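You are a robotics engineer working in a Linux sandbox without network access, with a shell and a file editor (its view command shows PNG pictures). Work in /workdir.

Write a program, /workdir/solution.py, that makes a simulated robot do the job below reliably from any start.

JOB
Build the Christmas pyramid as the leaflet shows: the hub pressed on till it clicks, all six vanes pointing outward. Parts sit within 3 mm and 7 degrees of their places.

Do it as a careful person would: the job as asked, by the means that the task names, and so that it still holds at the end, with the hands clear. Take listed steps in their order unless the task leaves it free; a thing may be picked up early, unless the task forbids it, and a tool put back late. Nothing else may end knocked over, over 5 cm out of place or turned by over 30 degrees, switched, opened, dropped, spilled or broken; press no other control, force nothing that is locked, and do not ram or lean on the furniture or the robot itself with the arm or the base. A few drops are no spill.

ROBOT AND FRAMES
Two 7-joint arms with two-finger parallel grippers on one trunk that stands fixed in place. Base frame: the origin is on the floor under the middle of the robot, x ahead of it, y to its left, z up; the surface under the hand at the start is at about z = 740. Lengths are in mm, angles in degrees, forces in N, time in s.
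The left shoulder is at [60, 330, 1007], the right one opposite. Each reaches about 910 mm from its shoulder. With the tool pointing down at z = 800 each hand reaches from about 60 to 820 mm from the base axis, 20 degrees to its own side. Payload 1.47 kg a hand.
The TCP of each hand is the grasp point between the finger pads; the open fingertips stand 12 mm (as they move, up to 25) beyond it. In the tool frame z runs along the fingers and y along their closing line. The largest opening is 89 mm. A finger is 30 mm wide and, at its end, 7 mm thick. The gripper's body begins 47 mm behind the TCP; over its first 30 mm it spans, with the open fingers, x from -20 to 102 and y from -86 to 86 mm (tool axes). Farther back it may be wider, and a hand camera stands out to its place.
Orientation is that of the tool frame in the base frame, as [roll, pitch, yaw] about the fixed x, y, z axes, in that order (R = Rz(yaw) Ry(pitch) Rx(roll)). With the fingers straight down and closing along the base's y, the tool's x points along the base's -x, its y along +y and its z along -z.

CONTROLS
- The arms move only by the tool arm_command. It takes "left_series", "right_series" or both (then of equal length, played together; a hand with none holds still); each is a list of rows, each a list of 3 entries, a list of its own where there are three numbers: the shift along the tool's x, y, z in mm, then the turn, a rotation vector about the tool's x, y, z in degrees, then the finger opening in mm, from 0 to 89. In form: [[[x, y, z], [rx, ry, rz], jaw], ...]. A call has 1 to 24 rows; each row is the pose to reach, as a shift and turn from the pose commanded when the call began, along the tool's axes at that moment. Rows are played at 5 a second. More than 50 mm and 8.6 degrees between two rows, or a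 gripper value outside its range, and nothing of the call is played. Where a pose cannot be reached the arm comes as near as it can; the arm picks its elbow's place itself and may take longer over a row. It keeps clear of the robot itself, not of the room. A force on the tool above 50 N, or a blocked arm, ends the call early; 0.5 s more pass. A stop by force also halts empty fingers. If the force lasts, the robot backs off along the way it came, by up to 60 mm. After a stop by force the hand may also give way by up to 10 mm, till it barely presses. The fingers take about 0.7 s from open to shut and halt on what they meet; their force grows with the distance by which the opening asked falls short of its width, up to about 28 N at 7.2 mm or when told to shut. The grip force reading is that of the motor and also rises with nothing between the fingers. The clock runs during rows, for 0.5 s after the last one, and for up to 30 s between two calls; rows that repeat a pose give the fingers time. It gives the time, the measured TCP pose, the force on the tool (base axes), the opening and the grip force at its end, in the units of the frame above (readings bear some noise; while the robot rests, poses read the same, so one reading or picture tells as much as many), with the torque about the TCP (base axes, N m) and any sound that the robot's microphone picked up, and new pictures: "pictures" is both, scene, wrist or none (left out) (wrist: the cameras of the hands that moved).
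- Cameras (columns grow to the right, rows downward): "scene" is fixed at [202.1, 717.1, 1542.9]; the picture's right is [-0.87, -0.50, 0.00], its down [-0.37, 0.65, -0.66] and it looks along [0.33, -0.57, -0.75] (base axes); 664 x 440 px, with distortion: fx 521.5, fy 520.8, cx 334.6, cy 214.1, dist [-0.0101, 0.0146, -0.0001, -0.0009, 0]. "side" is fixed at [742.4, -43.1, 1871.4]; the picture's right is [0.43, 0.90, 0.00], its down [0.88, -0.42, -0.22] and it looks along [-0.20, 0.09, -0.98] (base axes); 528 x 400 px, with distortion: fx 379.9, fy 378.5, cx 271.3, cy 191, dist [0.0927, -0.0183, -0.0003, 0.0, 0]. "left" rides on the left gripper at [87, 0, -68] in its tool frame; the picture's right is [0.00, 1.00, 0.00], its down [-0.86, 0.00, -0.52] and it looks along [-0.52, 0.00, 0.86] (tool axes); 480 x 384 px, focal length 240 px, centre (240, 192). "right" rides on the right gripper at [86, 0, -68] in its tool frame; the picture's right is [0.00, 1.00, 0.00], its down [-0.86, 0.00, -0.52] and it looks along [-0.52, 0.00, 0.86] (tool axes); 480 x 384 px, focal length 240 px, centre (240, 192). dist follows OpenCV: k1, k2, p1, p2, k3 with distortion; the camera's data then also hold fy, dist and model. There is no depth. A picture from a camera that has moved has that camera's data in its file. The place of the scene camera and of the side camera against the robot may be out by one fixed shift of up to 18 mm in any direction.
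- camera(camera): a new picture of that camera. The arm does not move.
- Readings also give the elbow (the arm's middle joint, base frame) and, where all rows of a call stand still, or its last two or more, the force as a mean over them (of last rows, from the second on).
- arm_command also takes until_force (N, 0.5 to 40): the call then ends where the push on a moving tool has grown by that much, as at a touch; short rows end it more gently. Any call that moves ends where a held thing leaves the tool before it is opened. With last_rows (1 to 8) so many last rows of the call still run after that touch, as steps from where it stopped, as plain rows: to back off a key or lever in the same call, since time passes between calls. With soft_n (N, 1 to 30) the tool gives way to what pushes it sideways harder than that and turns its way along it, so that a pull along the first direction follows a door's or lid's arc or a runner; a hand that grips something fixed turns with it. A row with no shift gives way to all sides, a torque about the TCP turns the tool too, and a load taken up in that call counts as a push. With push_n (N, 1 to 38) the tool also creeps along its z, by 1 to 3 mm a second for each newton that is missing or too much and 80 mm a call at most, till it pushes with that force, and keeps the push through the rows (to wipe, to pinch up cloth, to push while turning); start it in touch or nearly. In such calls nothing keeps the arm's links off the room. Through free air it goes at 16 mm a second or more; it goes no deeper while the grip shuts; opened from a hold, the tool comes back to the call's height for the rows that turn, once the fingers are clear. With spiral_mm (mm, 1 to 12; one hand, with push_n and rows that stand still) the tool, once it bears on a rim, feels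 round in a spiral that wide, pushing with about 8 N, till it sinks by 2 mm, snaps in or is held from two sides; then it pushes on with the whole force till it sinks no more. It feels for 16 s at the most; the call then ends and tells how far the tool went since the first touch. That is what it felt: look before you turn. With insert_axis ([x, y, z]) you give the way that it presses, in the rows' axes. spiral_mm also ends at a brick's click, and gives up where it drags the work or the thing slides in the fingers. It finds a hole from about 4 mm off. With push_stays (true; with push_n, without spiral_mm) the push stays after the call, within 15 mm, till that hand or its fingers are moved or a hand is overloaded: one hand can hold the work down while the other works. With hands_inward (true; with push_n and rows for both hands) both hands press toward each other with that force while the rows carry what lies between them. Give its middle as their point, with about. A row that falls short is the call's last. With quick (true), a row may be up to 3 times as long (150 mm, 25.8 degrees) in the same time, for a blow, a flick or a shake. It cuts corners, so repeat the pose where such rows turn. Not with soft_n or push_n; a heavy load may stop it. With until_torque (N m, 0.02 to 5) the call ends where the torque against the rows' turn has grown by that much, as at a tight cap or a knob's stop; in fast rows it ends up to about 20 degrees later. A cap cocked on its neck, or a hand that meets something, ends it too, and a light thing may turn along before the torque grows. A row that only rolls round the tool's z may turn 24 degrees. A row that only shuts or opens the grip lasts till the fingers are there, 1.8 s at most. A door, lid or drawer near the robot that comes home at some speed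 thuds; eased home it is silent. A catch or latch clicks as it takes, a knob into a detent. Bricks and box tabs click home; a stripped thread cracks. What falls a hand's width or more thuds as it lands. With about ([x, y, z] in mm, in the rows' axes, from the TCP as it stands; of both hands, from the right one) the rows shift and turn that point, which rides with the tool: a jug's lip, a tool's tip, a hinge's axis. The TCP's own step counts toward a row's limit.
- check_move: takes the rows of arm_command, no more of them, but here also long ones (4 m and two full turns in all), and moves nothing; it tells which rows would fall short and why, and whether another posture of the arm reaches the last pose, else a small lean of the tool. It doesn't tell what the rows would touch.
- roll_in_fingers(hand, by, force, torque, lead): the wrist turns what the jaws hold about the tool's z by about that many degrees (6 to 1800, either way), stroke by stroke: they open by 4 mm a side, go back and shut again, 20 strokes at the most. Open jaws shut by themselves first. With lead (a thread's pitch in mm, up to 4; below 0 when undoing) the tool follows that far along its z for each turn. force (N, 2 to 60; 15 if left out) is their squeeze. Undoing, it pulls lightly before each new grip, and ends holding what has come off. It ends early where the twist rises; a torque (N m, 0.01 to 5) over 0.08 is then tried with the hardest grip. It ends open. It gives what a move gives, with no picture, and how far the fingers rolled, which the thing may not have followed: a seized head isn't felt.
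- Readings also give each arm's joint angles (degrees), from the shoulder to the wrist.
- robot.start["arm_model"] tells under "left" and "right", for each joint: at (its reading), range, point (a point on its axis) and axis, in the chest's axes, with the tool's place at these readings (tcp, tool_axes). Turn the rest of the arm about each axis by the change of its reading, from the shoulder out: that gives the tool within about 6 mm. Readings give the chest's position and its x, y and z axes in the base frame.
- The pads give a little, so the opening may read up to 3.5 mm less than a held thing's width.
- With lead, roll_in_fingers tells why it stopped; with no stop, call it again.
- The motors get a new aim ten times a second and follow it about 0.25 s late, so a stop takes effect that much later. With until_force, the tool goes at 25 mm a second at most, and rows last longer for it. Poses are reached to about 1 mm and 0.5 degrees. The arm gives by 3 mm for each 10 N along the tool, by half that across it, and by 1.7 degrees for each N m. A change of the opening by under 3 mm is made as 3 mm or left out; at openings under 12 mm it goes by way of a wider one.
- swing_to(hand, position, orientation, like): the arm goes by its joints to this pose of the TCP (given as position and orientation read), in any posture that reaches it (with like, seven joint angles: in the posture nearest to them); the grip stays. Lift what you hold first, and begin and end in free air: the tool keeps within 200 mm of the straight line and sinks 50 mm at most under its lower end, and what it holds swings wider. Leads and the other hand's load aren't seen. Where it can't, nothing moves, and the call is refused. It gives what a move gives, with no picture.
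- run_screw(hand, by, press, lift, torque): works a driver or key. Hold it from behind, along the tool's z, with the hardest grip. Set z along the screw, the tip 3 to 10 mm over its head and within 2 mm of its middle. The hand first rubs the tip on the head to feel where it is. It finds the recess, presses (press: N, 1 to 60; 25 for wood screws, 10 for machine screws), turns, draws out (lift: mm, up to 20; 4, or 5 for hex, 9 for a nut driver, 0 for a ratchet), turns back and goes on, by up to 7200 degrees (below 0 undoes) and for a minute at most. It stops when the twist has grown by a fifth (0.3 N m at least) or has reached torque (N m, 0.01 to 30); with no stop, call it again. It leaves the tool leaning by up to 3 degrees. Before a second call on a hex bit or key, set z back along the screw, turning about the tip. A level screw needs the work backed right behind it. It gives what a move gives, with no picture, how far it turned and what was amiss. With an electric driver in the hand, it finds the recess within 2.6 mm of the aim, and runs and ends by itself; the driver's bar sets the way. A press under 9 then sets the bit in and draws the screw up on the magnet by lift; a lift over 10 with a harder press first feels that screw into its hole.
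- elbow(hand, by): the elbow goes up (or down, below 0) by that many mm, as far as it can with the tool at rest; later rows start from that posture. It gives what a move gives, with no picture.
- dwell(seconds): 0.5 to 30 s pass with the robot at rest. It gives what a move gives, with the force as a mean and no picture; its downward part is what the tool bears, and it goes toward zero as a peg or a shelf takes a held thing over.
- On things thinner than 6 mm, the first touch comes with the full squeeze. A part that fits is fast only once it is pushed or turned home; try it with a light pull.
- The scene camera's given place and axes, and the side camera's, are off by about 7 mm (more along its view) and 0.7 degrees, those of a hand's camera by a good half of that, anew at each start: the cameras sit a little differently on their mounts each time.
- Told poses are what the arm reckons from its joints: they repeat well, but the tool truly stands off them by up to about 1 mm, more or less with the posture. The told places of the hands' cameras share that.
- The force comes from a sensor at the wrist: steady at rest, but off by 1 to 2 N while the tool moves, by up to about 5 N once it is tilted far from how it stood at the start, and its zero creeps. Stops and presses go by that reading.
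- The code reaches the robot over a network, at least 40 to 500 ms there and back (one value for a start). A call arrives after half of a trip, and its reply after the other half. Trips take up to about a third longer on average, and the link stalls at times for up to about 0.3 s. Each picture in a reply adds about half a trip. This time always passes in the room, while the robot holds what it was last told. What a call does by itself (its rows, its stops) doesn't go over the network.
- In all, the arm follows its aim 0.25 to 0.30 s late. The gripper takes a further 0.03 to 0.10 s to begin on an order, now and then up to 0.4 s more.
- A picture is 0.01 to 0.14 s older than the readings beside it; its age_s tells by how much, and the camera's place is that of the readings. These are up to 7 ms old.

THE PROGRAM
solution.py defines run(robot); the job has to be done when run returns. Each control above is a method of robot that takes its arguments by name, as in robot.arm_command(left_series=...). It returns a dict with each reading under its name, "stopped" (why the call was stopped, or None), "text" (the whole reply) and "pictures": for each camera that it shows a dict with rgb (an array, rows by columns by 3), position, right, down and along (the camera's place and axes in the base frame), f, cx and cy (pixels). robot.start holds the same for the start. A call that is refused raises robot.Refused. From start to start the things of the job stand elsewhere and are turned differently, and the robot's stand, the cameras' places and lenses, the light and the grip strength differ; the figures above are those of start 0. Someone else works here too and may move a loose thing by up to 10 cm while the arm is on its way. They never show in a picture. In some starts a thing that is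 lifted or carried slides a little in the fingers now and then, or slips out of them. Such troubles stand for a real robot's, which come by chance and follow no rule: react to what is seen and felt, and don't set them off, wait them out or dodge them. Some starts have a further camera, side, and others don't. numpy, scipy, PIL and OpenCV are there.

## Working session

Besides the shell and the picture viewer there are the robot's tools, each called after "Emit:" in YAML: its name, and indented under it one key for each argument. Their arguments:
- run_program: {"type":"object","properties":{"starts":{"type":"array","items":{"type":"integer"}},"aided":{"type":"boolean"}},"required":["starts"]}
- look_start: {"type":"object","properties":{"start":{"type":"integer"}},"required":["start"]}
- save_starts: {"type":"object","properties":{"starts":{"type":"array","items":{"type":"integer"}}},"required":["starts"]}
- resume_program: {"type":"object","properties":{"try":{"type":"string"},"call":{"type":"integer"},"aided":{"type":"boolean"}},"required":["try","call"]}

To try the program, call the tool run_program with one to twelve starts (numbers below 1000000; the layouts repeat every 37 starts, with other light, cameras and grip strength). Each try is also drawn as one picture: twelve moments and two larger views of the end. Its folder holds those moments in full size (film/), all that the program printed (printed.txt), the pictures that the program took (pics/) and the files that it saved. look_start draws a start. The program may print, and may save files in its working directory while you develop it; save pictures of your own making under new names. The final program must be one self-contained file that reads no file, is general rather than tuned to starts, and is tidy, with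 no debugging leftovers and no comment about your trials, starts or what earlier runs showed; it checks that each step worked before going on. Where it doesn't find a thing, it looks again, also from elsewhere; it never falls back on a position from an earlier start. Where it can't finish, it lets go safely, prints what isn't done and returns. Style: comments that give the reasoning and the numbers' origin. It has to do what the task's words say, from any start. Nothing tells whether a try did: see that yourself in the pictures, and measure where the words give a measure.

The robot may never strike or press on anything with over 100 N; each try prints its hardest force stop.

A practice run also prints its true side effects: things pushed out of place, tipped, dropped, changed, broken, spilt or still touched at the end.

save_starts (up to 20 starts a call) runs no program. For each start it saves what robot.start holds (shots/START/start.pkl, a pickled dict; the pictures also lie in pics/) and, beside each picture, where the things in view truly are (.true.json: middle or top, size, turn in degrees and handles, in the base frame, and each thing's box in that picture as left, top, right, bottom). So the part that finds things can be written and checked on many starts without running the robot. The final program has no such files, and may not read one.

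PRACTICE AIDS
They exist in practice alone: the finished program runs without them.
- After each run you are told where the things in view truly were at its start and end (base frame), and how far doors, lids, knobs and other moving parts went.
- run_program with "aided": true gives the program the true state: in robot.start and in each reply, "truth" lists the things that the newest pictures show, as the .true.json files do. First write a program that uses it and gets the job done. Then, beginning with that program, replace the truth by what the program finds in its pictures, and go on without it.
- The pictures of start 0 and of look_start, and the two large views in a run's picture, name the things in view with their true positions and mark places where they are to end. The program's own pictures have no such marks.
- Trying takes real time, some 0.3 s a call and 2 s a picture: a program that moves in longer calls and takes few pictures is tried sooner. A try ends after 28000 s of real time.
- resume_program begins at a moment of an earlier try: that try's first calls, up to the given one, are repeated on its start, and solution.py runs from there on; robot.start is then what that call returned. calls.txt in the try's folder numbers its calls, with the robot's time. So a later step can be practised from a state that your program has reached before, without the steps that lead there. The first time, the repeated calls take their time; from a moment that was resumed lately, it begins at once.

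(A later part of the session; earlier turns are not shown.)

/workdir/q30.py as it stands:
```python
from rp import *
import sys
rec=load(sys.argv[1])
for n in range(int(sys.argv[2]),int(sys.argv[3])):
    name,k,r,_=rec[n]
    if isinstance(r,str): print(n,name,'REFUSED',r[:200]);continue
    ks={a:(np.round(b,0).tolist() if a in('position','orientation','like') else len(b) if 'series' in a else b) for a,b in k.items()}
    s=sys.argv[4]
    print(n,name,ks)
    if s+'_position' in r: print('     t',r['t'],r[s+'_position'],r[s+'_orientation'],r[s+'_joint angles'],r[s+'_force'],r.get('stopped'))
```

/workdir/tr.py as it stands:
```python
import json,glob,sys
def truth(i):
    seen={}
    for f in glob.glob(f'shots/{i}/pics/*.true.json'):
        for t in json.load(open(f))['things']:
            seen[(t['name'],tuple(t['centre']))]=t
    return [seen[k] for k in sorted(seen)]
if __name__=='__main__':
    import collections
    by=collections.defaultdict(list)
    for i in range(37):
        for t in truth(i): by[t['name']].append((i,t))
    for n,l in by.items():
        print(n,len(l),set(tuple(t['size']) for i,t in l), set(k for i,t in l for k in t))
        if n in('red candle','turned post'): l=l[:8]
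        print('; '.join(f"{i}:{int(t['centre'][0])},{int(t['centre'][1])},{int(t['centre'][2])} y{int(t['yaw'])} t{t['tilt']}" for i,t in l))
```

```bash
cd /workdir; cat src/p5_motion.py
```

```text
# ---------------------------------------------------------------------------------------------
# Keeping clear
# ---------------------------------------------------------------------------------------------

ROOMY = 20.0  # gaps beyond this are not told apart
ARMS_APART = 25.0  # least gap between the balls of the two arms


class Obstacles:
    """Some things as they stand now, with the table, and the wall behind it at x = `wall`."""

    def __init__(self, things, wall, lowest=TABLE):
        self.wall, self.lowest = wall, lowest
        self.points = np.vstack([apply(thing.at, thing.shape.skin) for thing in things] + [np.zeros((1, 3))])
        self.columns = self.points.T.copy()
        self.slabs = [(bare_slab(thing.kind), thing.at) for thing in things if thing.kind in SLABS]

    @cached_property
    def tree(self):
        return cKDTree(self.points)

    def around(self, point):
        """Leaves the gripper's checks to the points within its length of a place, which is quicker."""
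        self.columns = self.points[norm(self.points - point) < 290].T.copy()
        return self

    def flat_gaps(self, points):
        """Each point's distance from the table, the wall, and the faces of the large things."""
        columns = points.reshape(-1, 3).T
        gaps = np.minimum(columns[2] - self.lowest, self.wall - columns[0])
        for shape, at in self.slabs:
            local, near = shape.near(at, columns, ROOMY)
            if len(local):
                gaps[near] = np.minimum(gaps[near], shape.gaps(local)[:, 0])
        return gaps.reshape(points.shape[:-1])

    def hand_gap(self, tool, opening, enough=ROOMY):
        """How far the gripper is from everything. Its body counts as 4 mm larger than its fingers."""
        shape, (corners, extra) = half_hand(round(opening)), hand_corners(round(opening))
        gap = min((self.flat_gaps(apply(tool, corners)) - extra).min(), enough)
        local = shape.near(tool, self.columns, gap + 4, mirrored=True)[0]
        if len(local):
            gap = min(gap, (shape.gaps(local).min(1) - 4 * ramp(fingertip(opening) - local[:, 2], 25, 60)).min())
        return gap

    def ball_gaps(self, balls):
        near = self.tree.query(balls[..., :3], distance_upper_bound=balls[..., 3].max() + ROOMY)[0]
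        return np.minimum(np.minimum(near, self.flat_gaps(balls[..., :3])) - balls[..., 3], ROOMY)

    def load_gap(self, thing, at):
        points = apply(at, thing.shape.skin[::3])
        return min(self.tree.query(points, distance_upper_bound=ROOMY)[0].min(), self.flat_gaps(points).min())


@lru_cache(maxsize=None)
def bare_slab(kind):
    return Shape([(SHAPES[kind].corners[0], WOOD)])


def arm_gaps(balls, others):
    """The gap between each posture's balls and the other arm's."""
    others = others.reshape(-1, 4)
    return (norm(balls[:, :, None, :3] - others[:, :3]) - balls[:, :, None, 3] - others[:, 3]).min((1, 2))


def at_trunk(balls):
    """Whether a wrist or hand is at the trunk, which lies behind x = 130 and up to 150 mm over the shoulders."""
    return ((balls[:, 6:, 0] - balls[:, 6:, 3] < 130) & (balls[:, 6:, 2] - balls[:, 6:, 3] < 1160)).any(1)


def best_way(nodes, clear):
    """The quickest way from the first posture to the second by way of others, or None.

    A leg is only checked once it lies on the quickest way that is left.
    """
    queue, reached = [(0.0, 0.0, [0])], set()
    while queue:
        _, spent, way = heapq.heappop(queue)
        here = way[-1]
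        if here in reached or (here and not clear(nodes[way[-2]], nodes[here])):
            continue
        if here == 1:
            return [nodes[k] for k in way[1:]]
        reached.add(here)
        for k in set(range(len(nodes))) - reached:
            more = spent + 60 + np.abs(nodes[k] - nodes[here]).max()
            heapq.heappush(queue, (more + (k != 1) * (60 + np.abs(nodes[k] - nodes[1]).max()), more, way + [k]))
    return None


def grown_way(chain, start, goal, home, clear):
    """Grows trees of random legs from both ends of a way, mostly homeward, till one leg joins them."""
    random, trees = np.random.default_rng(0), ([[start]], [[goal]])
    for order in (1, -1) * 300:
        mine, others = trees[::order]
        branch = mine[random.integers(len(mine))]
        step = (random.uniform(0, 0.4) * (home - branch[-1])
                + random.uniform(3, 18) * random.normal(size=7) * (1, 1, 1, 1, 2, 2, 2))
        node = np.clip(branch[-1] + step, chain.low, chain.high)
        if clear(*(branch[-1], node)[::order]):
            mine.append(branch + [node])
            first, second = (mine[-1], min(others, key=lambda other: norm(other[-1] - node)))[::order]
            if clear(first[-1], second[-1]):
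                return best_way([start, goal, *first[1:], *second[1:]], clear)
    return None


class Mover:
    """Both arms among the things: it finds clear ways for them, and places to look from."""

    def __init__(self, robot):
        self.robot = robot
        self.arms = [Arm(robot, side) for side in ('left', 'right')]
        self.things = []
        self.wall = 800.0  # until the table has been seen, the hands stay well before the leaflet
        self.keep_over = None  # while things may be anywhere, the hands stay over this height

    def other(self, arm):
        return self.arms[arm is self.arms[0]]

    def obstacles(self, *without):
        held = [arm.held for arm in self.arms]
        return Obstacles([thing for thing in self.things if thing not in (*without, *held)], self.wall)

    def barriers(self):
        """All that a travelling arm keeps off: the things, and the height that it is to stay over."""
        return [self.obstacles()] + ([Obstacles([], np.inf, self.keep_over)] if self.keep_over else [])

    @staticmethod
    def gaps_along(arm, tools, balls, obstacles):
        """The least gap of the arm, its hand and its load at each step of a way."""
        rough = obstacles.ball_gaps(balls)
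        gaps = rough[:, :-6].min(1) + 8  # the balls are some 8 mm larger than the links
        for k, tool in enumerate(tools):
            if rough[k, -6:].min() < ROOMY:
                gaps[k] = min(gaps[k], obstacles.hand_gap(tool, arm.width))
            if arm.held:
                gaps[k] = min(gaps[k], obstacles.load_gap(arm.held, tool @ arm.in_hand))
        return gaps

    def swing_is_clear(self, arm, first, last, barriers, tight):
        """Whether the arm may go from one posture to the other with all joints turning evenly.

        It keeps 15 mm off everything, but for the ends listed as `tight`; from there the gap has to open.
        """
        way = np.linspace(first, last, int(np.abs(last - first) @ (1, 1, 1, 1, .5, .5, .3) / 2.5) + 2)
        tools, balls = arm.chain.forward(way)[0], arm.chain.balls(way)
        others = self.other(arm).chain.balls(self.other(arm).joints)
        apart_by = arm_gaps(balls, others)
        if apart_by.min() < min(ARMS_APART, apart_by[0] - 1) or at_trunk(balls)[1:].any():
            return False
        if tools[:, 2, 3].min() < tools[[0, -1], 2, 3].min() - 35:  # swing_to allows 50
            return False
        for obstacles in barriers:
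            gaps, needed = self.gaps_along(arm, tools, balls, obstacles), np.full(len(way), 15.0)
            for end in tight:
                far = norm(tools[:, :3, 3] - tools[end, :3, 3])
                needed = np.min([needed, gaps[end] - 2.5 + 0.6 * far, max(gaps[end] - 2.5, 1) + 0.08 * far], 0)
            if (gaps < needed).any():
                return False
        return True

    @staticmethod
    def home(arm):
        """A posture high over the arm's own side, out of the other's way."""
        side = np.sign(arm.chain.shoulder[1])
        return arm.chain.solve(frame((400, 470 * side, 1130), heading(90 + 20 * side), 0.25 * X - Z) @ turn(180 * Z),
                               np.zeros(7))[0][0]

    def route(self, arm, goal, refused, thorough):
        """Postures that lead to the goal: straight there, or by way of higher ones at either end."""
        def raised(joints):
            tool = arm.chain.forward([joints])[0][0]
            inward = unit((arm.chain.shoulder - tool[:3, 3]) * (1, 1, 0))
            shifts = [up * Z + back * inward for up, back in ((60, 0), (130, 15), (220, 50), (300, 110))]
            shifts += [-70 * tool[:3, 2], 50 * Z - 110 * tool[:3, 2]]
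            found, costs = arm.chain.solve([pose(shift) @ tool for shift in shifts], joints, effort=8)
            # Where the arm is stretched too far to go straight up, it can still be lifted at the shoulder.
            lifted = joints - np.outer((9, 20), np.eye(7)[1])
            return [*found[np.isfinite(costs)], *lifted[lifted[:, 1] > arm.chain.low[1]]]

        def clear(first, last):
            tight = [end for end, own in ((0, first is start), (-1, last is goal)) if own]
            return (all(np.abs(np.array([first, last]) - leg).max() > 3 for leg in refused)
                    and self.swing_is_clear(arm, first, last, barriers, tight))

        start, home, barriers = arm.joints, self.home(arm), self.barriers()
        way = best_way([start, goal, *raised(start), *raised(goal), home, *raised((start + goal) / 2)], clear)
        return way or (grown_way(arm.chain, start, goal, home, clear) if thorough else None)

    def go(self, arm, joints, goal=None, thorough=True):
        """Takes the arm to a posture. Tells whether it got there.

        A way that the robot refuses is tried in shorter parts, and then another way is.
        """
        refused = []
        for attempt in range(4):
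            way = self.route(arm, joints, refused, thorough)
            if way is None:
                break
            try:
                for leg in way:
                    if not self.sweep(arm, leg, goal if leg is way[-1] else None, 3 if attempt else 1):
                        break
                else:
                    return True
            except self.robot.Refused:
                log('  refused', arm.side, np.round(arm.joints), np.round(leg))
                if attempt:
                    refused.append(np.array([arm.joints, leg]))
        return False

    @staticmethod
    def sweep(arm, joints, goal, least_parts):
        """One leg of a way, in parts. Tells whether the arm has kept to the postures asked for.

        swing_to keeps within 200 mm of the straight line, and shuns half turns. Where the wrist is
        bent backward, it only keeps to a posture that is near, and not much lower at the wrist.
        """
        way = np.linspace(arm.joints, joints, 61)
        tools, points = arm.chain.forward(way)
        arc, degrees = tools[:, :3, 3], np.abs(joints - arm.joints).max()
        bulge = norm(arc - np.linspace(arc[0], arc[-1], 61)).max()
        short = np.maximum(degrees / 60 / 15, -np.diff(points[:, 5, 2]) / 25) * (way[1:, 5] < -5)
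        parts = np.r_[0, np.cumsum(np.maximum(short, max(least_parts - 0.5, bulge / 140, degrees / 130) / 60))]
        for share in np.interp(np.linspace(0, parts[-1], int(parts[-1]) + 2), parts, np.linspace(0, 1, 61))[1:]:
            step = way[0] + share * (joints - way[0])
            arm.swing(step, goal if share == 1 else None)
            if arm.stopped:
                raise Mishap(f'the {arm.side} arm was stopped on its way: {arm.stopped}')
            if norm(np.diff(arm.chain.balls([step, arm.joints]), axis=0)).max() > 25:
                log('  STRAYED', arm.side, np.round(step), np.round(arm.joints - step))
                return False
        return True

    def travel(self, arm, joints, goal=None, others_yield=True):
        """As go; the other arm makes way if it has to."""
        if not self.go(arm, joints, goal, thorough=False):
            if others_yield:
                self.park(self.other(arm))
            if not self.go(arm, joints, goal):
                raise Mishap(f'the {arm.side} arm finds no clear way')

    def park(self, arm):
        """Sends the arm home; if the other one bars its way, that goes first. Tells whether it moved."""
        home, other = self.home(arm), self.other(arm)
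        if np.abs(arm.joints - home).max() < 10:
            return False
        return self.go(arm, home) or (self.go(other, self.home(other)) and self.go(arm, home))

    def preset(self, arm, opening):
        """Sets the opening of empty fingers. Where they might meet something on the way, the hand first goes home."""
        if arm.jaw != opening:
            obstacles = self.obstacles()
            gaps = [obstacles.hand_gap(arm.at, width) for width in np.linspace(arm.width, opening, 7)]
            if min(gaps) < min(gaps[0] - 1, 5):
                log('  preset parks', np.round(gaps))
                self.park(arm)
            arm.set_jaw(opening)

    def make_room(self, arm, postures):
        """Sends the other arm home if it is near where this one will be."""
        other = self.other(arm)
        if arm_gaps(arm.chain.balls(postures), other.chain.balls(other.joints)).min() < ARMS_APART + 10:
            self.park(other)

    def screens_of_other(self, arm):
        other = self.other(arm)
        forearm = [(ball(radius - 10), pose(centre)) for *centre, radius in other.chain.balls(other.joints)[0, 2:-6]]
        return [*other.screens(), (HOUSING, other.at), *forearm]

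    def view_of(self, arm, picture):
        cloth = cloth_colour(picture['rgb'])
        arm.cloth = arm.cloth if cloth is None else cloth
        return View(picture, arm.at, arm.mount, [*arm.screens(), *self.screens_of_other(arm)], arm.cloth)

    def snap(self, arm):
        """A picture from a hand's camera. It may be older than its readings, so the arms come to rest first."""
        for either in self.arms:
            either.settle()
        return self.view_of(arm, self.robot.camera(camera=arm.side)['pictures'][arm.side])

    def viewpoints(self, arm, eyes, target, costs, sights=None, keep_off=(), screens=(), hand_side=(0, 0, 0)):
        """Yields postures that look at the target from one of the eyes, the best first.

        `costs` rates the eyes. `sights` are points that neither the things nor the `screens` should
        hide; `keep_off` are more postures of the other arm to stay clear of; `hand_side` is where
        the gripper had best be.
        """
        other, barriers = self.other(arm), self.barriers()
        rolls = np.arange(-180, 180, 45)
        # The gripper shows at the picture's lower edge, so the camera aims 5 degrees under the target.
        tools = np.array([frame(eye, Z + 0.01 * X, target - eye) @ turn(roll * Z) @ turn(-5 * X) @ inv(arm.mount.at)
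                          for eye in eyes for roll in rolls])
        joints, total = arm.chain.solve(tools, arm.joints)
        total = total + np.repeat(costs, len(rolls)) + tools[:, :3, 0] @ hand_side
        others = other.chain.balls([other.joints, *keep_off])
        screens = [*screens, *screens_of(self.things), *self.screens_of_other(arm)]
        blocked, queue = {}, [(cost, False, k) for k, cost in enumerate(total) if np.isfinite(cost)]
        heapq.heapify(queue)
        while queue:
            cost, rated, k = heapq.heappop(queue)
            eye = k // len(rolls)
            if not rated:
                if sights is not None and eye not in blocked:
                    blocked[eye] = hidden(eyes[eye], sights + 8 * unit(eyes[eye] - sights), screens).mean()
                heapq.heappush(queue, (cost + 5 * blocked.get(eye, 0), True, k))
                continue
            balls = arm.chain.balls(joints[k])
            if (arm_gaps(balls, others)[0] > ARMS_APART + 5
                    and all(self.gaps_along(arm, tools[k:k + 1], balls, obstacles)[0] > 16 for obstacles in barriers)):
                yield cost, joints[k], tools[k]

    def look_from(self, arm, eyes, target, costs, **wishes):
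        """A picture from the best viewpoint that the arm can get to, or None."""
        best = list(itertools.islice(self.viewpoints(arm, eyes, target, costs, **wishes), 6))
        for k, (_, joints, tool) in enumerate(best + best[:1]):
            if self.go(arm, joints, tool, thorough=k == len(best)):
                return self.snap(arm)
        return None
```

```bash
cd /workdir; export OMP_NUM_THREADS=1 OPENBLAS_NUM_THREADS=1; python q30.py 036_start200 800 820 right; python q30.py 036_start200 800 820 left; grep -n "" runs/036_start200/log.txt | tail -70 | cut -c1-220 | head -60; cat rp.py | head -70
```

```text
800 arm_command {'right_series': 6, 'pictures': 'none', 'until_force': 4.0}
     t 1125.9 [486.7, -159.5, 906.1] [-85.4, -64.9, 14.0] [-15.0, 37.8, 6.4, 109.2, 65.2, 103.6, -123.4] [-0.3, -0.2, -0.2] None
801 arm_command {'right_series': 2, 'pictures': 'none'}
     t 1127.2 [486.8, -159.6, 906.1] [-85.4, -64.8, 14.0] [-15.0, 37.9, 6.3, 109.2, 65.2, 103.6, -123.3] [0.0, -0.1, 0.4] None
802 arm_command {'left_series': 2, 'pictures': 'none'}
     t 1128.5 [486.8, -159.6, 906.1] [-85.5, -64.9, 14.0] [-15.0, 37.8, 6.3, 109.2, 65.2, 103.6, -123.4] [-0.3, -0.2, 0.0] None
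803 arm_command {'left_series': 6, 'pictures': 'none'}
     t 1130.4 [486.8, -159.6, 906.1] [-85.4, -64.9, 14.0] [-15.0, 37.9, 6.4, 109.2, 65.2, 103.6, -123.4] [0.0, -0.3, 0.1] None
804 arm_command {'left_series': 5, 'pictures': 'none'}
     t 1132.3 [487.4, -159.5, 906.7] [-85.5, -64.9, 14.0] [-14.9, 37.9, 6.4, 109.1, 65.2, 103.6, -123.3] [-0.1, -0.2, -0.5] None
805 dwell {'seconds': 0.5}
     t 1133.4 [487.4, -159.5, 906.6] [-85.4, -64.9, 14.0] [-14.9, 37.9, 6.4, 109.1, 65.2, 103.6, -123.3] [-0.1, 0.0, -0.6] None
806 dwell {'seconds': 0.5}
     t 1134.6 [487.4, -159.5, 906.6] [-85.5, -64.9, 14.0] [-14.9, 37.9, 6.4, 109.1, 65.2, 103.6, -123.3] [-0.2, -0.2, -0.5] None
807 camera {'camera': 'right'}
808 camera {'camera': 'left'}
809 arm_command {'left_series': 2, 'pictures': 'none'}
     t 1136.8 [487.5, -159.6, 906.6] [-85.5, -64.9, 14.0] [-14.9, 37.9, 6.4, 109.1, 65.2, 103.6, -123.3] [-0.1, -0.2, -0.5] None
810 swing_to {'hand': 'right', 'position': [400.0, -470.0, 1130.0], 'like': [-20.0, -31.0, -4.0, 123.0, 3.0, 76.0, -5.0], 'orientation': [-175.0, -13.0, -20.0]}
     t 1146.6 [400.4, -469.9, 1130.8] [-175.4, -13.4, -20.1] [-19.6, -31.2, -4.6, 122.6, 3.2, 75.4, -4.6] [0.0, 0.3, 0.1] None
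811 dwell {'seconds': 0.5}
     t 1153.0 [399.8, -469.7, 1129.8] [-175.2, -13.1, -20.1] [-19.5, -31.1, -4.6, 122.6, 3.3, 75.6, -4.8] [-0.1, 0.5, -0.3] None
812 dwell {'seconds': 0.5}
     t 1154.2 [399.8, -469.7, 1129.8] [-175.2, -13.1, -20.1] [-19.5, -31.1, -4.6, 122.6, 3.3, 75.6, -4.8] [0.0, 0.5, -0.1] None
813 camera {'camera': 'right'}
814 swing_to {'hand': 'right', 'position': [400.0, -470.0, 1130.0], 'like': [-20.0, -31.0, -4.0, 123.0, 3.0, 76.0, -5.0], 'orientation': [-175.0, -13.0, -20.0]}
     t 1170.0 [399.8, -469.7, 1129.8] [-175.2, -13.1, -20.1] [-19.5, -31.1, -4.6, 122.6, 3.3, 75.6, -4.8] [0.0, 0.6, -0.4] None
815 dwell {'seconds': 0.5}
     t 1177.6 [399.8, -469.7, 1129.8] [-175.2, -13.1, -20.1] [-19.5, -31.0, -4.6, 122.6, 3.3, 75.6, -4.8] [-0.3, 0.3, -0.1] None
816 camera {'camera': 'right'}
817 swing_to {'hand': 'right', 'position': [400.0, -470.0, 1130.0], 'like': [-20.0, -31.0, -4.0, 123.0, 3.0, 76.0, -5.0], 'orientation': [-175.0, -13.0, -20.0]}
     t 1190.5 [399.8, -469.7, 1129.8] [-175.2, -13.1, -20.1] [-19.5, -31.0, -4.6, 122.6, 3.3, 75.6, -4.8] [-0.1, 0.3, -0.3] None
818 dwell {'seconds': 0.5}
     t 1197.7 [399.8, -469.7, 1129.8] [-175.2, -13.1, -20.1] [-19.5, -31.0, -4.6, 122.6, 3.3, 75.6, -4.8] [0.0, 0.3, -0.2] None
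819 camera {'camera': 'right'}
800 arm_command {'right_series': 6, 'pictures': 'none', 'until_force': 4.0}
     t 1125.9 [473.8, -156.0, 957.9] [129.4, 4.4, 47.7] [62.5, 15.7, -7.7, 125.1, 28.0, -12.3, 75.7] [-0.9, 0.1, 1.2] None
801 arm_command {'right_series': 2, 'pictures': 'none'}
     t 1127.2 [473.6, -156.2, 958.0] [129.4, 4.4, 47.7] [62.7, 15.7, -7.8, 125.1, 28.1, -12.3, 75.7] [-1.0, -0.2, 1.1] None
802 arm_command {'left_series': 2, 'pictures': 'none'}
     t 1128.5 [473.5, -156.2, 957.9] [129.0, 4.6, 47.6] [60.7, 15.8, -5.8, 125.4, 27.4, -13.2, 76.1] [-1.0, 0.1, 1.3] None
803 arm_command {'left_series': 6, 'pictures': 'none'}
     t 1130.4 [456.8, -139.4, 977.0] [129.0, 4.7, 47.6] [70.4, 10.1, -14.6, 129.6, 31.8, -11.6, 72.9] [-0.9, 0.1, 1.7] None
804 arm_command {'left_series': 5, 'pictures': 'none'}
     t 1132.3 [403.2, -83.6, 1039.4] [129.3, 4.7, 47.8] [168.2, 24.8, -113.7, 136.0, 70.9, 9.9, 47.0] [-0.6, -0.3, 1.4] None
805 dwell {'seconds': 0.5}
     t 1133.4 [403.4, -83.6, 1039.4] [129.4, 4.6, 47.8] [168.1, 24.8, -113.7, 135.9, 70.8, 9.9, 47.0] [-0.9, 0.0, 1.3] None
806 dwell {'seconds': 0.5}
     t 1134.6 [403.4, -83.6, 1039.4] [129.4, 4.6, 47.8] [168.1, 24.8, -113.7, 135.9, 70.8, 9.9, 47.0] [-1.0, -0.1, 1.3] None
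807 camera {'camera': 'right'}
808 camera {'camera': 'left'}
809 arm_command {'left_series': 2, 'pictures': 'none'}
     t 1136.8 [403.4, -83.6, 1039.4] [129.4, 4.6, 47.8] [168.1, 24.8, -113.7, 135.9, 70.8, 9.9, 47.0] [-0.9, 0.0, 1.2] None
810 swing_to {'hand': 'right', 'position': [400.0, -470.0, 1130.0], 'like': [-20.0, -31.0, -4.0, 123.0, 3.0, 76.0, -5.0], 'orientation': [-175.0, -13.0, -20.0]}
     t 1146.6 [403.3, -83.6, 1039.4] [129.4, 4.6, 47.8] [168.1, 24.8, -113.7, 135.9, 70.8, 9.9, 47.0] [-1.0, -0.1, 1.2] None
811 dwell {'seconds': 0.5}
     t 1153.0 [403.4, -83.6, 1039.4] [129.4, 4.6, 47.8] [168.1, 24.8, -113.7, 135.9, 70.8, 9.9, 47.0] [-0.8, -0.3, 1.4] None
812 dwell {'seconds': 0.5}
     t 1154.2 [403.4, -83.6, 1039.4] [129.4, 4.6, 47.8] [168.1, 24.8, -113.7, 135.9, 70.8, 9.9, 47.0] [-0.9, -0.2, 1.2] None
813 camera {'camera': 'right'}
814 swing_to {'hand': 'right', 'position': [400.0, -470.0, 1130.0], 'like': [-20.0, -31.0, -4.0, 123.0, 3.0, 76.0, -5.0], 'orientation': [-175.0, -13.0, -20.0]}
     t 1170.0 [403.4, -83.6, 1039.4] [129.4, 4.6, 47.8] [168.1, 24.8, -113.7, 135.9, 70.8, 9.9, 47.0] [-0.8, -0.3, 1.3] None
815 dwell {'seconds': 0.5}
     t 1177.6 [403.4, -83.6, 1039.4] [129.4, 4.6, 47.8] [168.1, 24.8, -113.7, 135.9, 70.8, 9.9, 47.0] [-1.0, -0.3, 1.4] None
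816 camera {'camera': 'right'}
817 swing_to {'hand': 'right', 'position': [400.0, -470.0, 1130.0], 'like': [-20.0, -31.0, -4.0, 123.0, 3.0, 76.0, -5.0], 'orientation': [-175.0, -13.0, -20.0]}
     t 1190.5 [403.4, -83.6, 1039.4] [129.4, 4.6, 47.8] [168.1, 24.8, -113.7, 135.9, 70.8, 9.9, 47.0] [-0.8, -0.1, 1.2] None
818 dwell {'seconds': 0.5}
     t 1197.7 [403.4, -83.6, 1039.4] [129.4, 4.6, 47.8] [168.1, 24.8, -113.7, 135.9, 70.8, 9.9, 47.0] [-0.8, -0.3, 1.3] None
819 camera {'camera': 'right'}
346:883 held merit 0.89 [-0.1 -0.1 -0.1 0.1 0.3 0.3] width 2.4
347:883 deliver 0.8 rw2l-30t14(0.0,0.0)-rw2l-30t60(0.0,0.8)
348:884 MISHAP the right arm finds no clear way
349:886 held merit 0.90 [-0.1 -0.1 -0. 0.1 0.3 0.3] width 2.4
350:886 deliver 0.8 rw2l-30t14(0.0,0.0)-rw2l-30t60(0.0,0.8)
351:887 MISHAP the right arm finds no clear way
352:889 held merit 0.90 [-0.1 -0.1 -0. 0.1 0.3 0.3] width 2.4
353:889 deliver 0.8 rw2l-30t14(0.0,0.0)-rw2l-30t60(0.0,0.8)
354:890 MISHAP the right arm finds no clear way
355:892 held merit 0.90 [-0.1 -0.1 -0. 0.1 0.3 0.3] width 2.4
356:892 deliver 0.8 rw2l-30t14(0.0,0.0)-rw2l-30t60(0.0,0.8)
357:893 MISHAP the right arm finds no clear way
358:895 held merit 0.90 [-0.1 -0.1 -0. 0.1 0.3 0.3] width 2.4
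359:895 lay_down at [516. -20. 754.]
360:897 MISHAP the right arm finds no clear way
361:899 held merit 0.89 [-0.1 -0.1 -0.1 0.1 0.3 0.3] width 2.4
362:899 lay_down at [516. -20. 754.]
363:901 MISHAP the right arm finds no clear way
364:903 held merit 0.90 [-0.1 -0.1 -0. 0.1 0.3 0.3] width 2.4
365:903 lay_down at [516. -20. 754.]
366:905 MISHAP the right arm finds no clear way
367:907 held merit 0.91 [-0.1 -0.1 -0. 0.1 0.3 0.3] width 2.4
368:907 lay_down at [516. -20. 754.]
369:909 MISHAP the right arm finds no clear way
370:911 held merit 0.89 [-0.1 -0.1 -0.1 0.1 0.3 0.3] width 2.4
371:911 lay_down at [516. -20. 754.]
372:913 MISHAP the right arm finds no clear way
373:915 held merit 0.89 [-0.1 -0.1 -0.1 0.1 0.3 0.3] width 2.4
374:915 deliver 0.8 rw2l-30t14(0.0,0.0)-rw2l-30t60(0.0,0.8)
375:916 MISHAP the right arm finds no clear way
376:918 held merit 0.89 [-0.1 -0.1 -0. 0.1 0.3 0.3] width 2.4
377:918 deliver 0.8 rw2l-30t14(0.0,0.0)-rw2l-30t60(0.0,0.8)
378:919 MISHAP the right arm finds no clear way
379:921 held merit 0.89 [-0.1 -0.1 -0.1 0.1 0.3 0.3] width 2.4
380:921 deliver 0.8 rw2l-30t14(0.0,0.0)-rw2l-30t60(0.0,0.8)
381:922 MISHAP the right arm finds no clear way
382:924 held merit 0.89 [-0.1 -0.1 -0. 0.1 0.3 0.3] width 2.4
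383:924 deliver 0.8 rw2l-30t14(0.0,0.0)-rw2l-30t60(0.0,0.8)
384:925 MISHAP the right arm finds no clear way
385:927 held merit 0.90 [-0.1 -0.1 -0. 0.1 0.3 0.3] width 2.4
386:927 deliver 0.8 rw2l-30t14(0.0,0.0)-rw2l-30t60(0.0,0.8)
387:928 MISHAP the right arm finds no clear way
388:930 held merit 0.89 [-0.1 -0.1 -0.1 0.1 0.3 0.3] width 2.4
389:930 lay_down at [516. -20. 754.]
390:932 MISHAP the right arm finds no clear way
391:934 held merit 0.90 [-0.1 -0.1 -0.1 0.1 0.3 0.3] width 2.4
392:934 lay_down at [516. -20. 754.]
393:936 MISHAP the right arm finds no clear way
394:938 held merit 0.89 [-0.1 -0.1 -0.1 0.1 0.3 0.3] width 2.4
395:938 lay_down at [516. -20. 754.]
396:940 MISHAP the right arm finds no clear way
397:942 held merit 0.90 [-0.1 -0.1 -0.1 0.1 0.3 0.3] width 2.4
398:942 lay_down at [516. -20. 754.]
399:944 MISHAP the right arm finds no clear way
400:946 held merit 0.89 [-0.1 -0.1 -0.1 0.1 0.3 0.3] width 2.4
401:946 lay_down at [516. -20. 754.]
402:948 MISHAP the right arm finds no clear way
403:950 held merit 0.89 [-0.1 -0.1 -0.1 0.1 0.3 0.3] width 2.4
404:950 deliver 0.8 rw2l-30t14(0.0,0.0)-rw2l-30t60(0.0,0.8)
405:951 MISHAP the right arm finds no clear way
from dev import *
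from tr import truth
def load(run):
    out=[];f=open(f'/workdir/runs/{run}/rec.pkl','rb')
    while True:
        try: out.append(pickle.load(f))
        except (EOFError,pickle.UnpicklingError): return out
def unpack(r):
    r=dict(r);r['pictures']={c:{**p,'rgb':cv2.imdecode(p['rgb'],1)} for c,p in r['pictures'].items()};return r
def views_of(run,upto=None):
    """Mover after calibration, and all later views, by call number"""
    rec=load(run);rb=Replay(rec);m=Watcher(rb);vs={-k-1:v for k,v in enumerate(m.calibrate())}
    for n,(name,k,r,_) in enumerate(rec):
        if n<=rb.n or isinstance(r,str) or (upto and n not in upto and name=='camera'): continue
        if name=='camera': a=m.arms[k['camera']=='right'];vs[n]=m.view_of(a,unpack(r)['pictures'][a.side])
        elif 'left_position' in r:
            for a in m.arms: a.read(r)
    return m,vs
class End(BaseException): pass
class Replay:
    class Refused(Exception): pass
    def __init__(s,rec,stop=None): s.rec=rec;s.start=unpack(rec[0][2]);s.n=0;s.stop=stop or len(rec)
    def __getattr__(s,name):
        def call(**k):
            s.n+=1
            if s.n>=s.stop: raise End()
            n,kk,r,_=s.rec[s.n]
            if n!=name: raise End(f'diverged at {s.n}: {n} vs {name}')
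            if isinstance(r,str): raise s.Refused(r)
            return unpack(r)
        return call
def states(run):
    out=[];f=open(f'/workdir/runs/{run}/states.pkl','rb')
    while True:
        try: out.append(pickle.load(f))
        except (EOFError,pickle.UnpicklingError): return out
class Run:
    """m at a state; views by call number"""
    def __init__(s,run):
        from fake import Fake
        s.rec=load(run);s.st=states(run);s.m=Builder(Fake(unpack(s.rec[0][2])));s.at(s.st[0]['n'])
    def at(s,n,k=-1):
        st=[x for x in s.st if x['n']<=n];st=[x for x in st if x['n']==st[-1]['n']][k];m=s.m;m.things=[]
        for kind,at,seat in st['things']: m.things.append(Thing(kind,at));m.things[-1].seat=None if seat is None else SEATS[seat]
        m.table=st['table'];m.lowest=TABLE;m.wall=m.table[1,0]-10
        for a,(mo,j,at,w,h) in zip(m.arms,st['arms']):
            a.mount.at=mo;a.joints=j;a.at=at;a.width=w;a.held=None if h is None else m.things[h]
            if a.held: a.in_hand=inv(at)@a.held.at;a.hold=Hold(a,a.held,min((g for g in GRIPS if g.kind==a.held.kind),key=lambda g:abs(g.width-w)),0,inv(a.in_hand),0,[],None)
        return m
    def view(s,n):
        name,k,r,_=s.rec[n];m=s.m;keep=[(a.at,a.joints,a.width,a.held) for a in m.arms]
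        prev=next(x[2] for x in s.rec[n::-1] if not isinstance(x[2],str) and 'left_position' in x[2])
        for a in m.arms: a.held=None;a.read(prev)
        a=m.arms[k['camera']=='right'];v=m.view_of(a,unpack(r)['pictures'][a.side])
        for a,x in zip(m.arms,keep): a.at,a.joints,a.width,a.held=x
        return v
    def last(s,n):
        """the pictures just before call n (inclusive)"""
        out=[]
        while s.rec[n][0] in('camera','dwell'): out=[n]*(s.rec[n][0]=='camera')+out;n-=1
        return out
    def show(s,ns,kinds=None,size=300,pad=25):
        ims=[];labels=[]
        for n in ns:
            m=s.at(n);T=[a.held for a in m.arms if a.held] if kinds is None else [t for t in m.things if t.kind in kinds]
            for c in s.last(n):
                v=s.view(c);ims.append(draw(v,[(t.shape,t.at) for t in T],screens_of(m.things,*T),size=size,pad=pad));labels.append(c)
        return ims,labels
```

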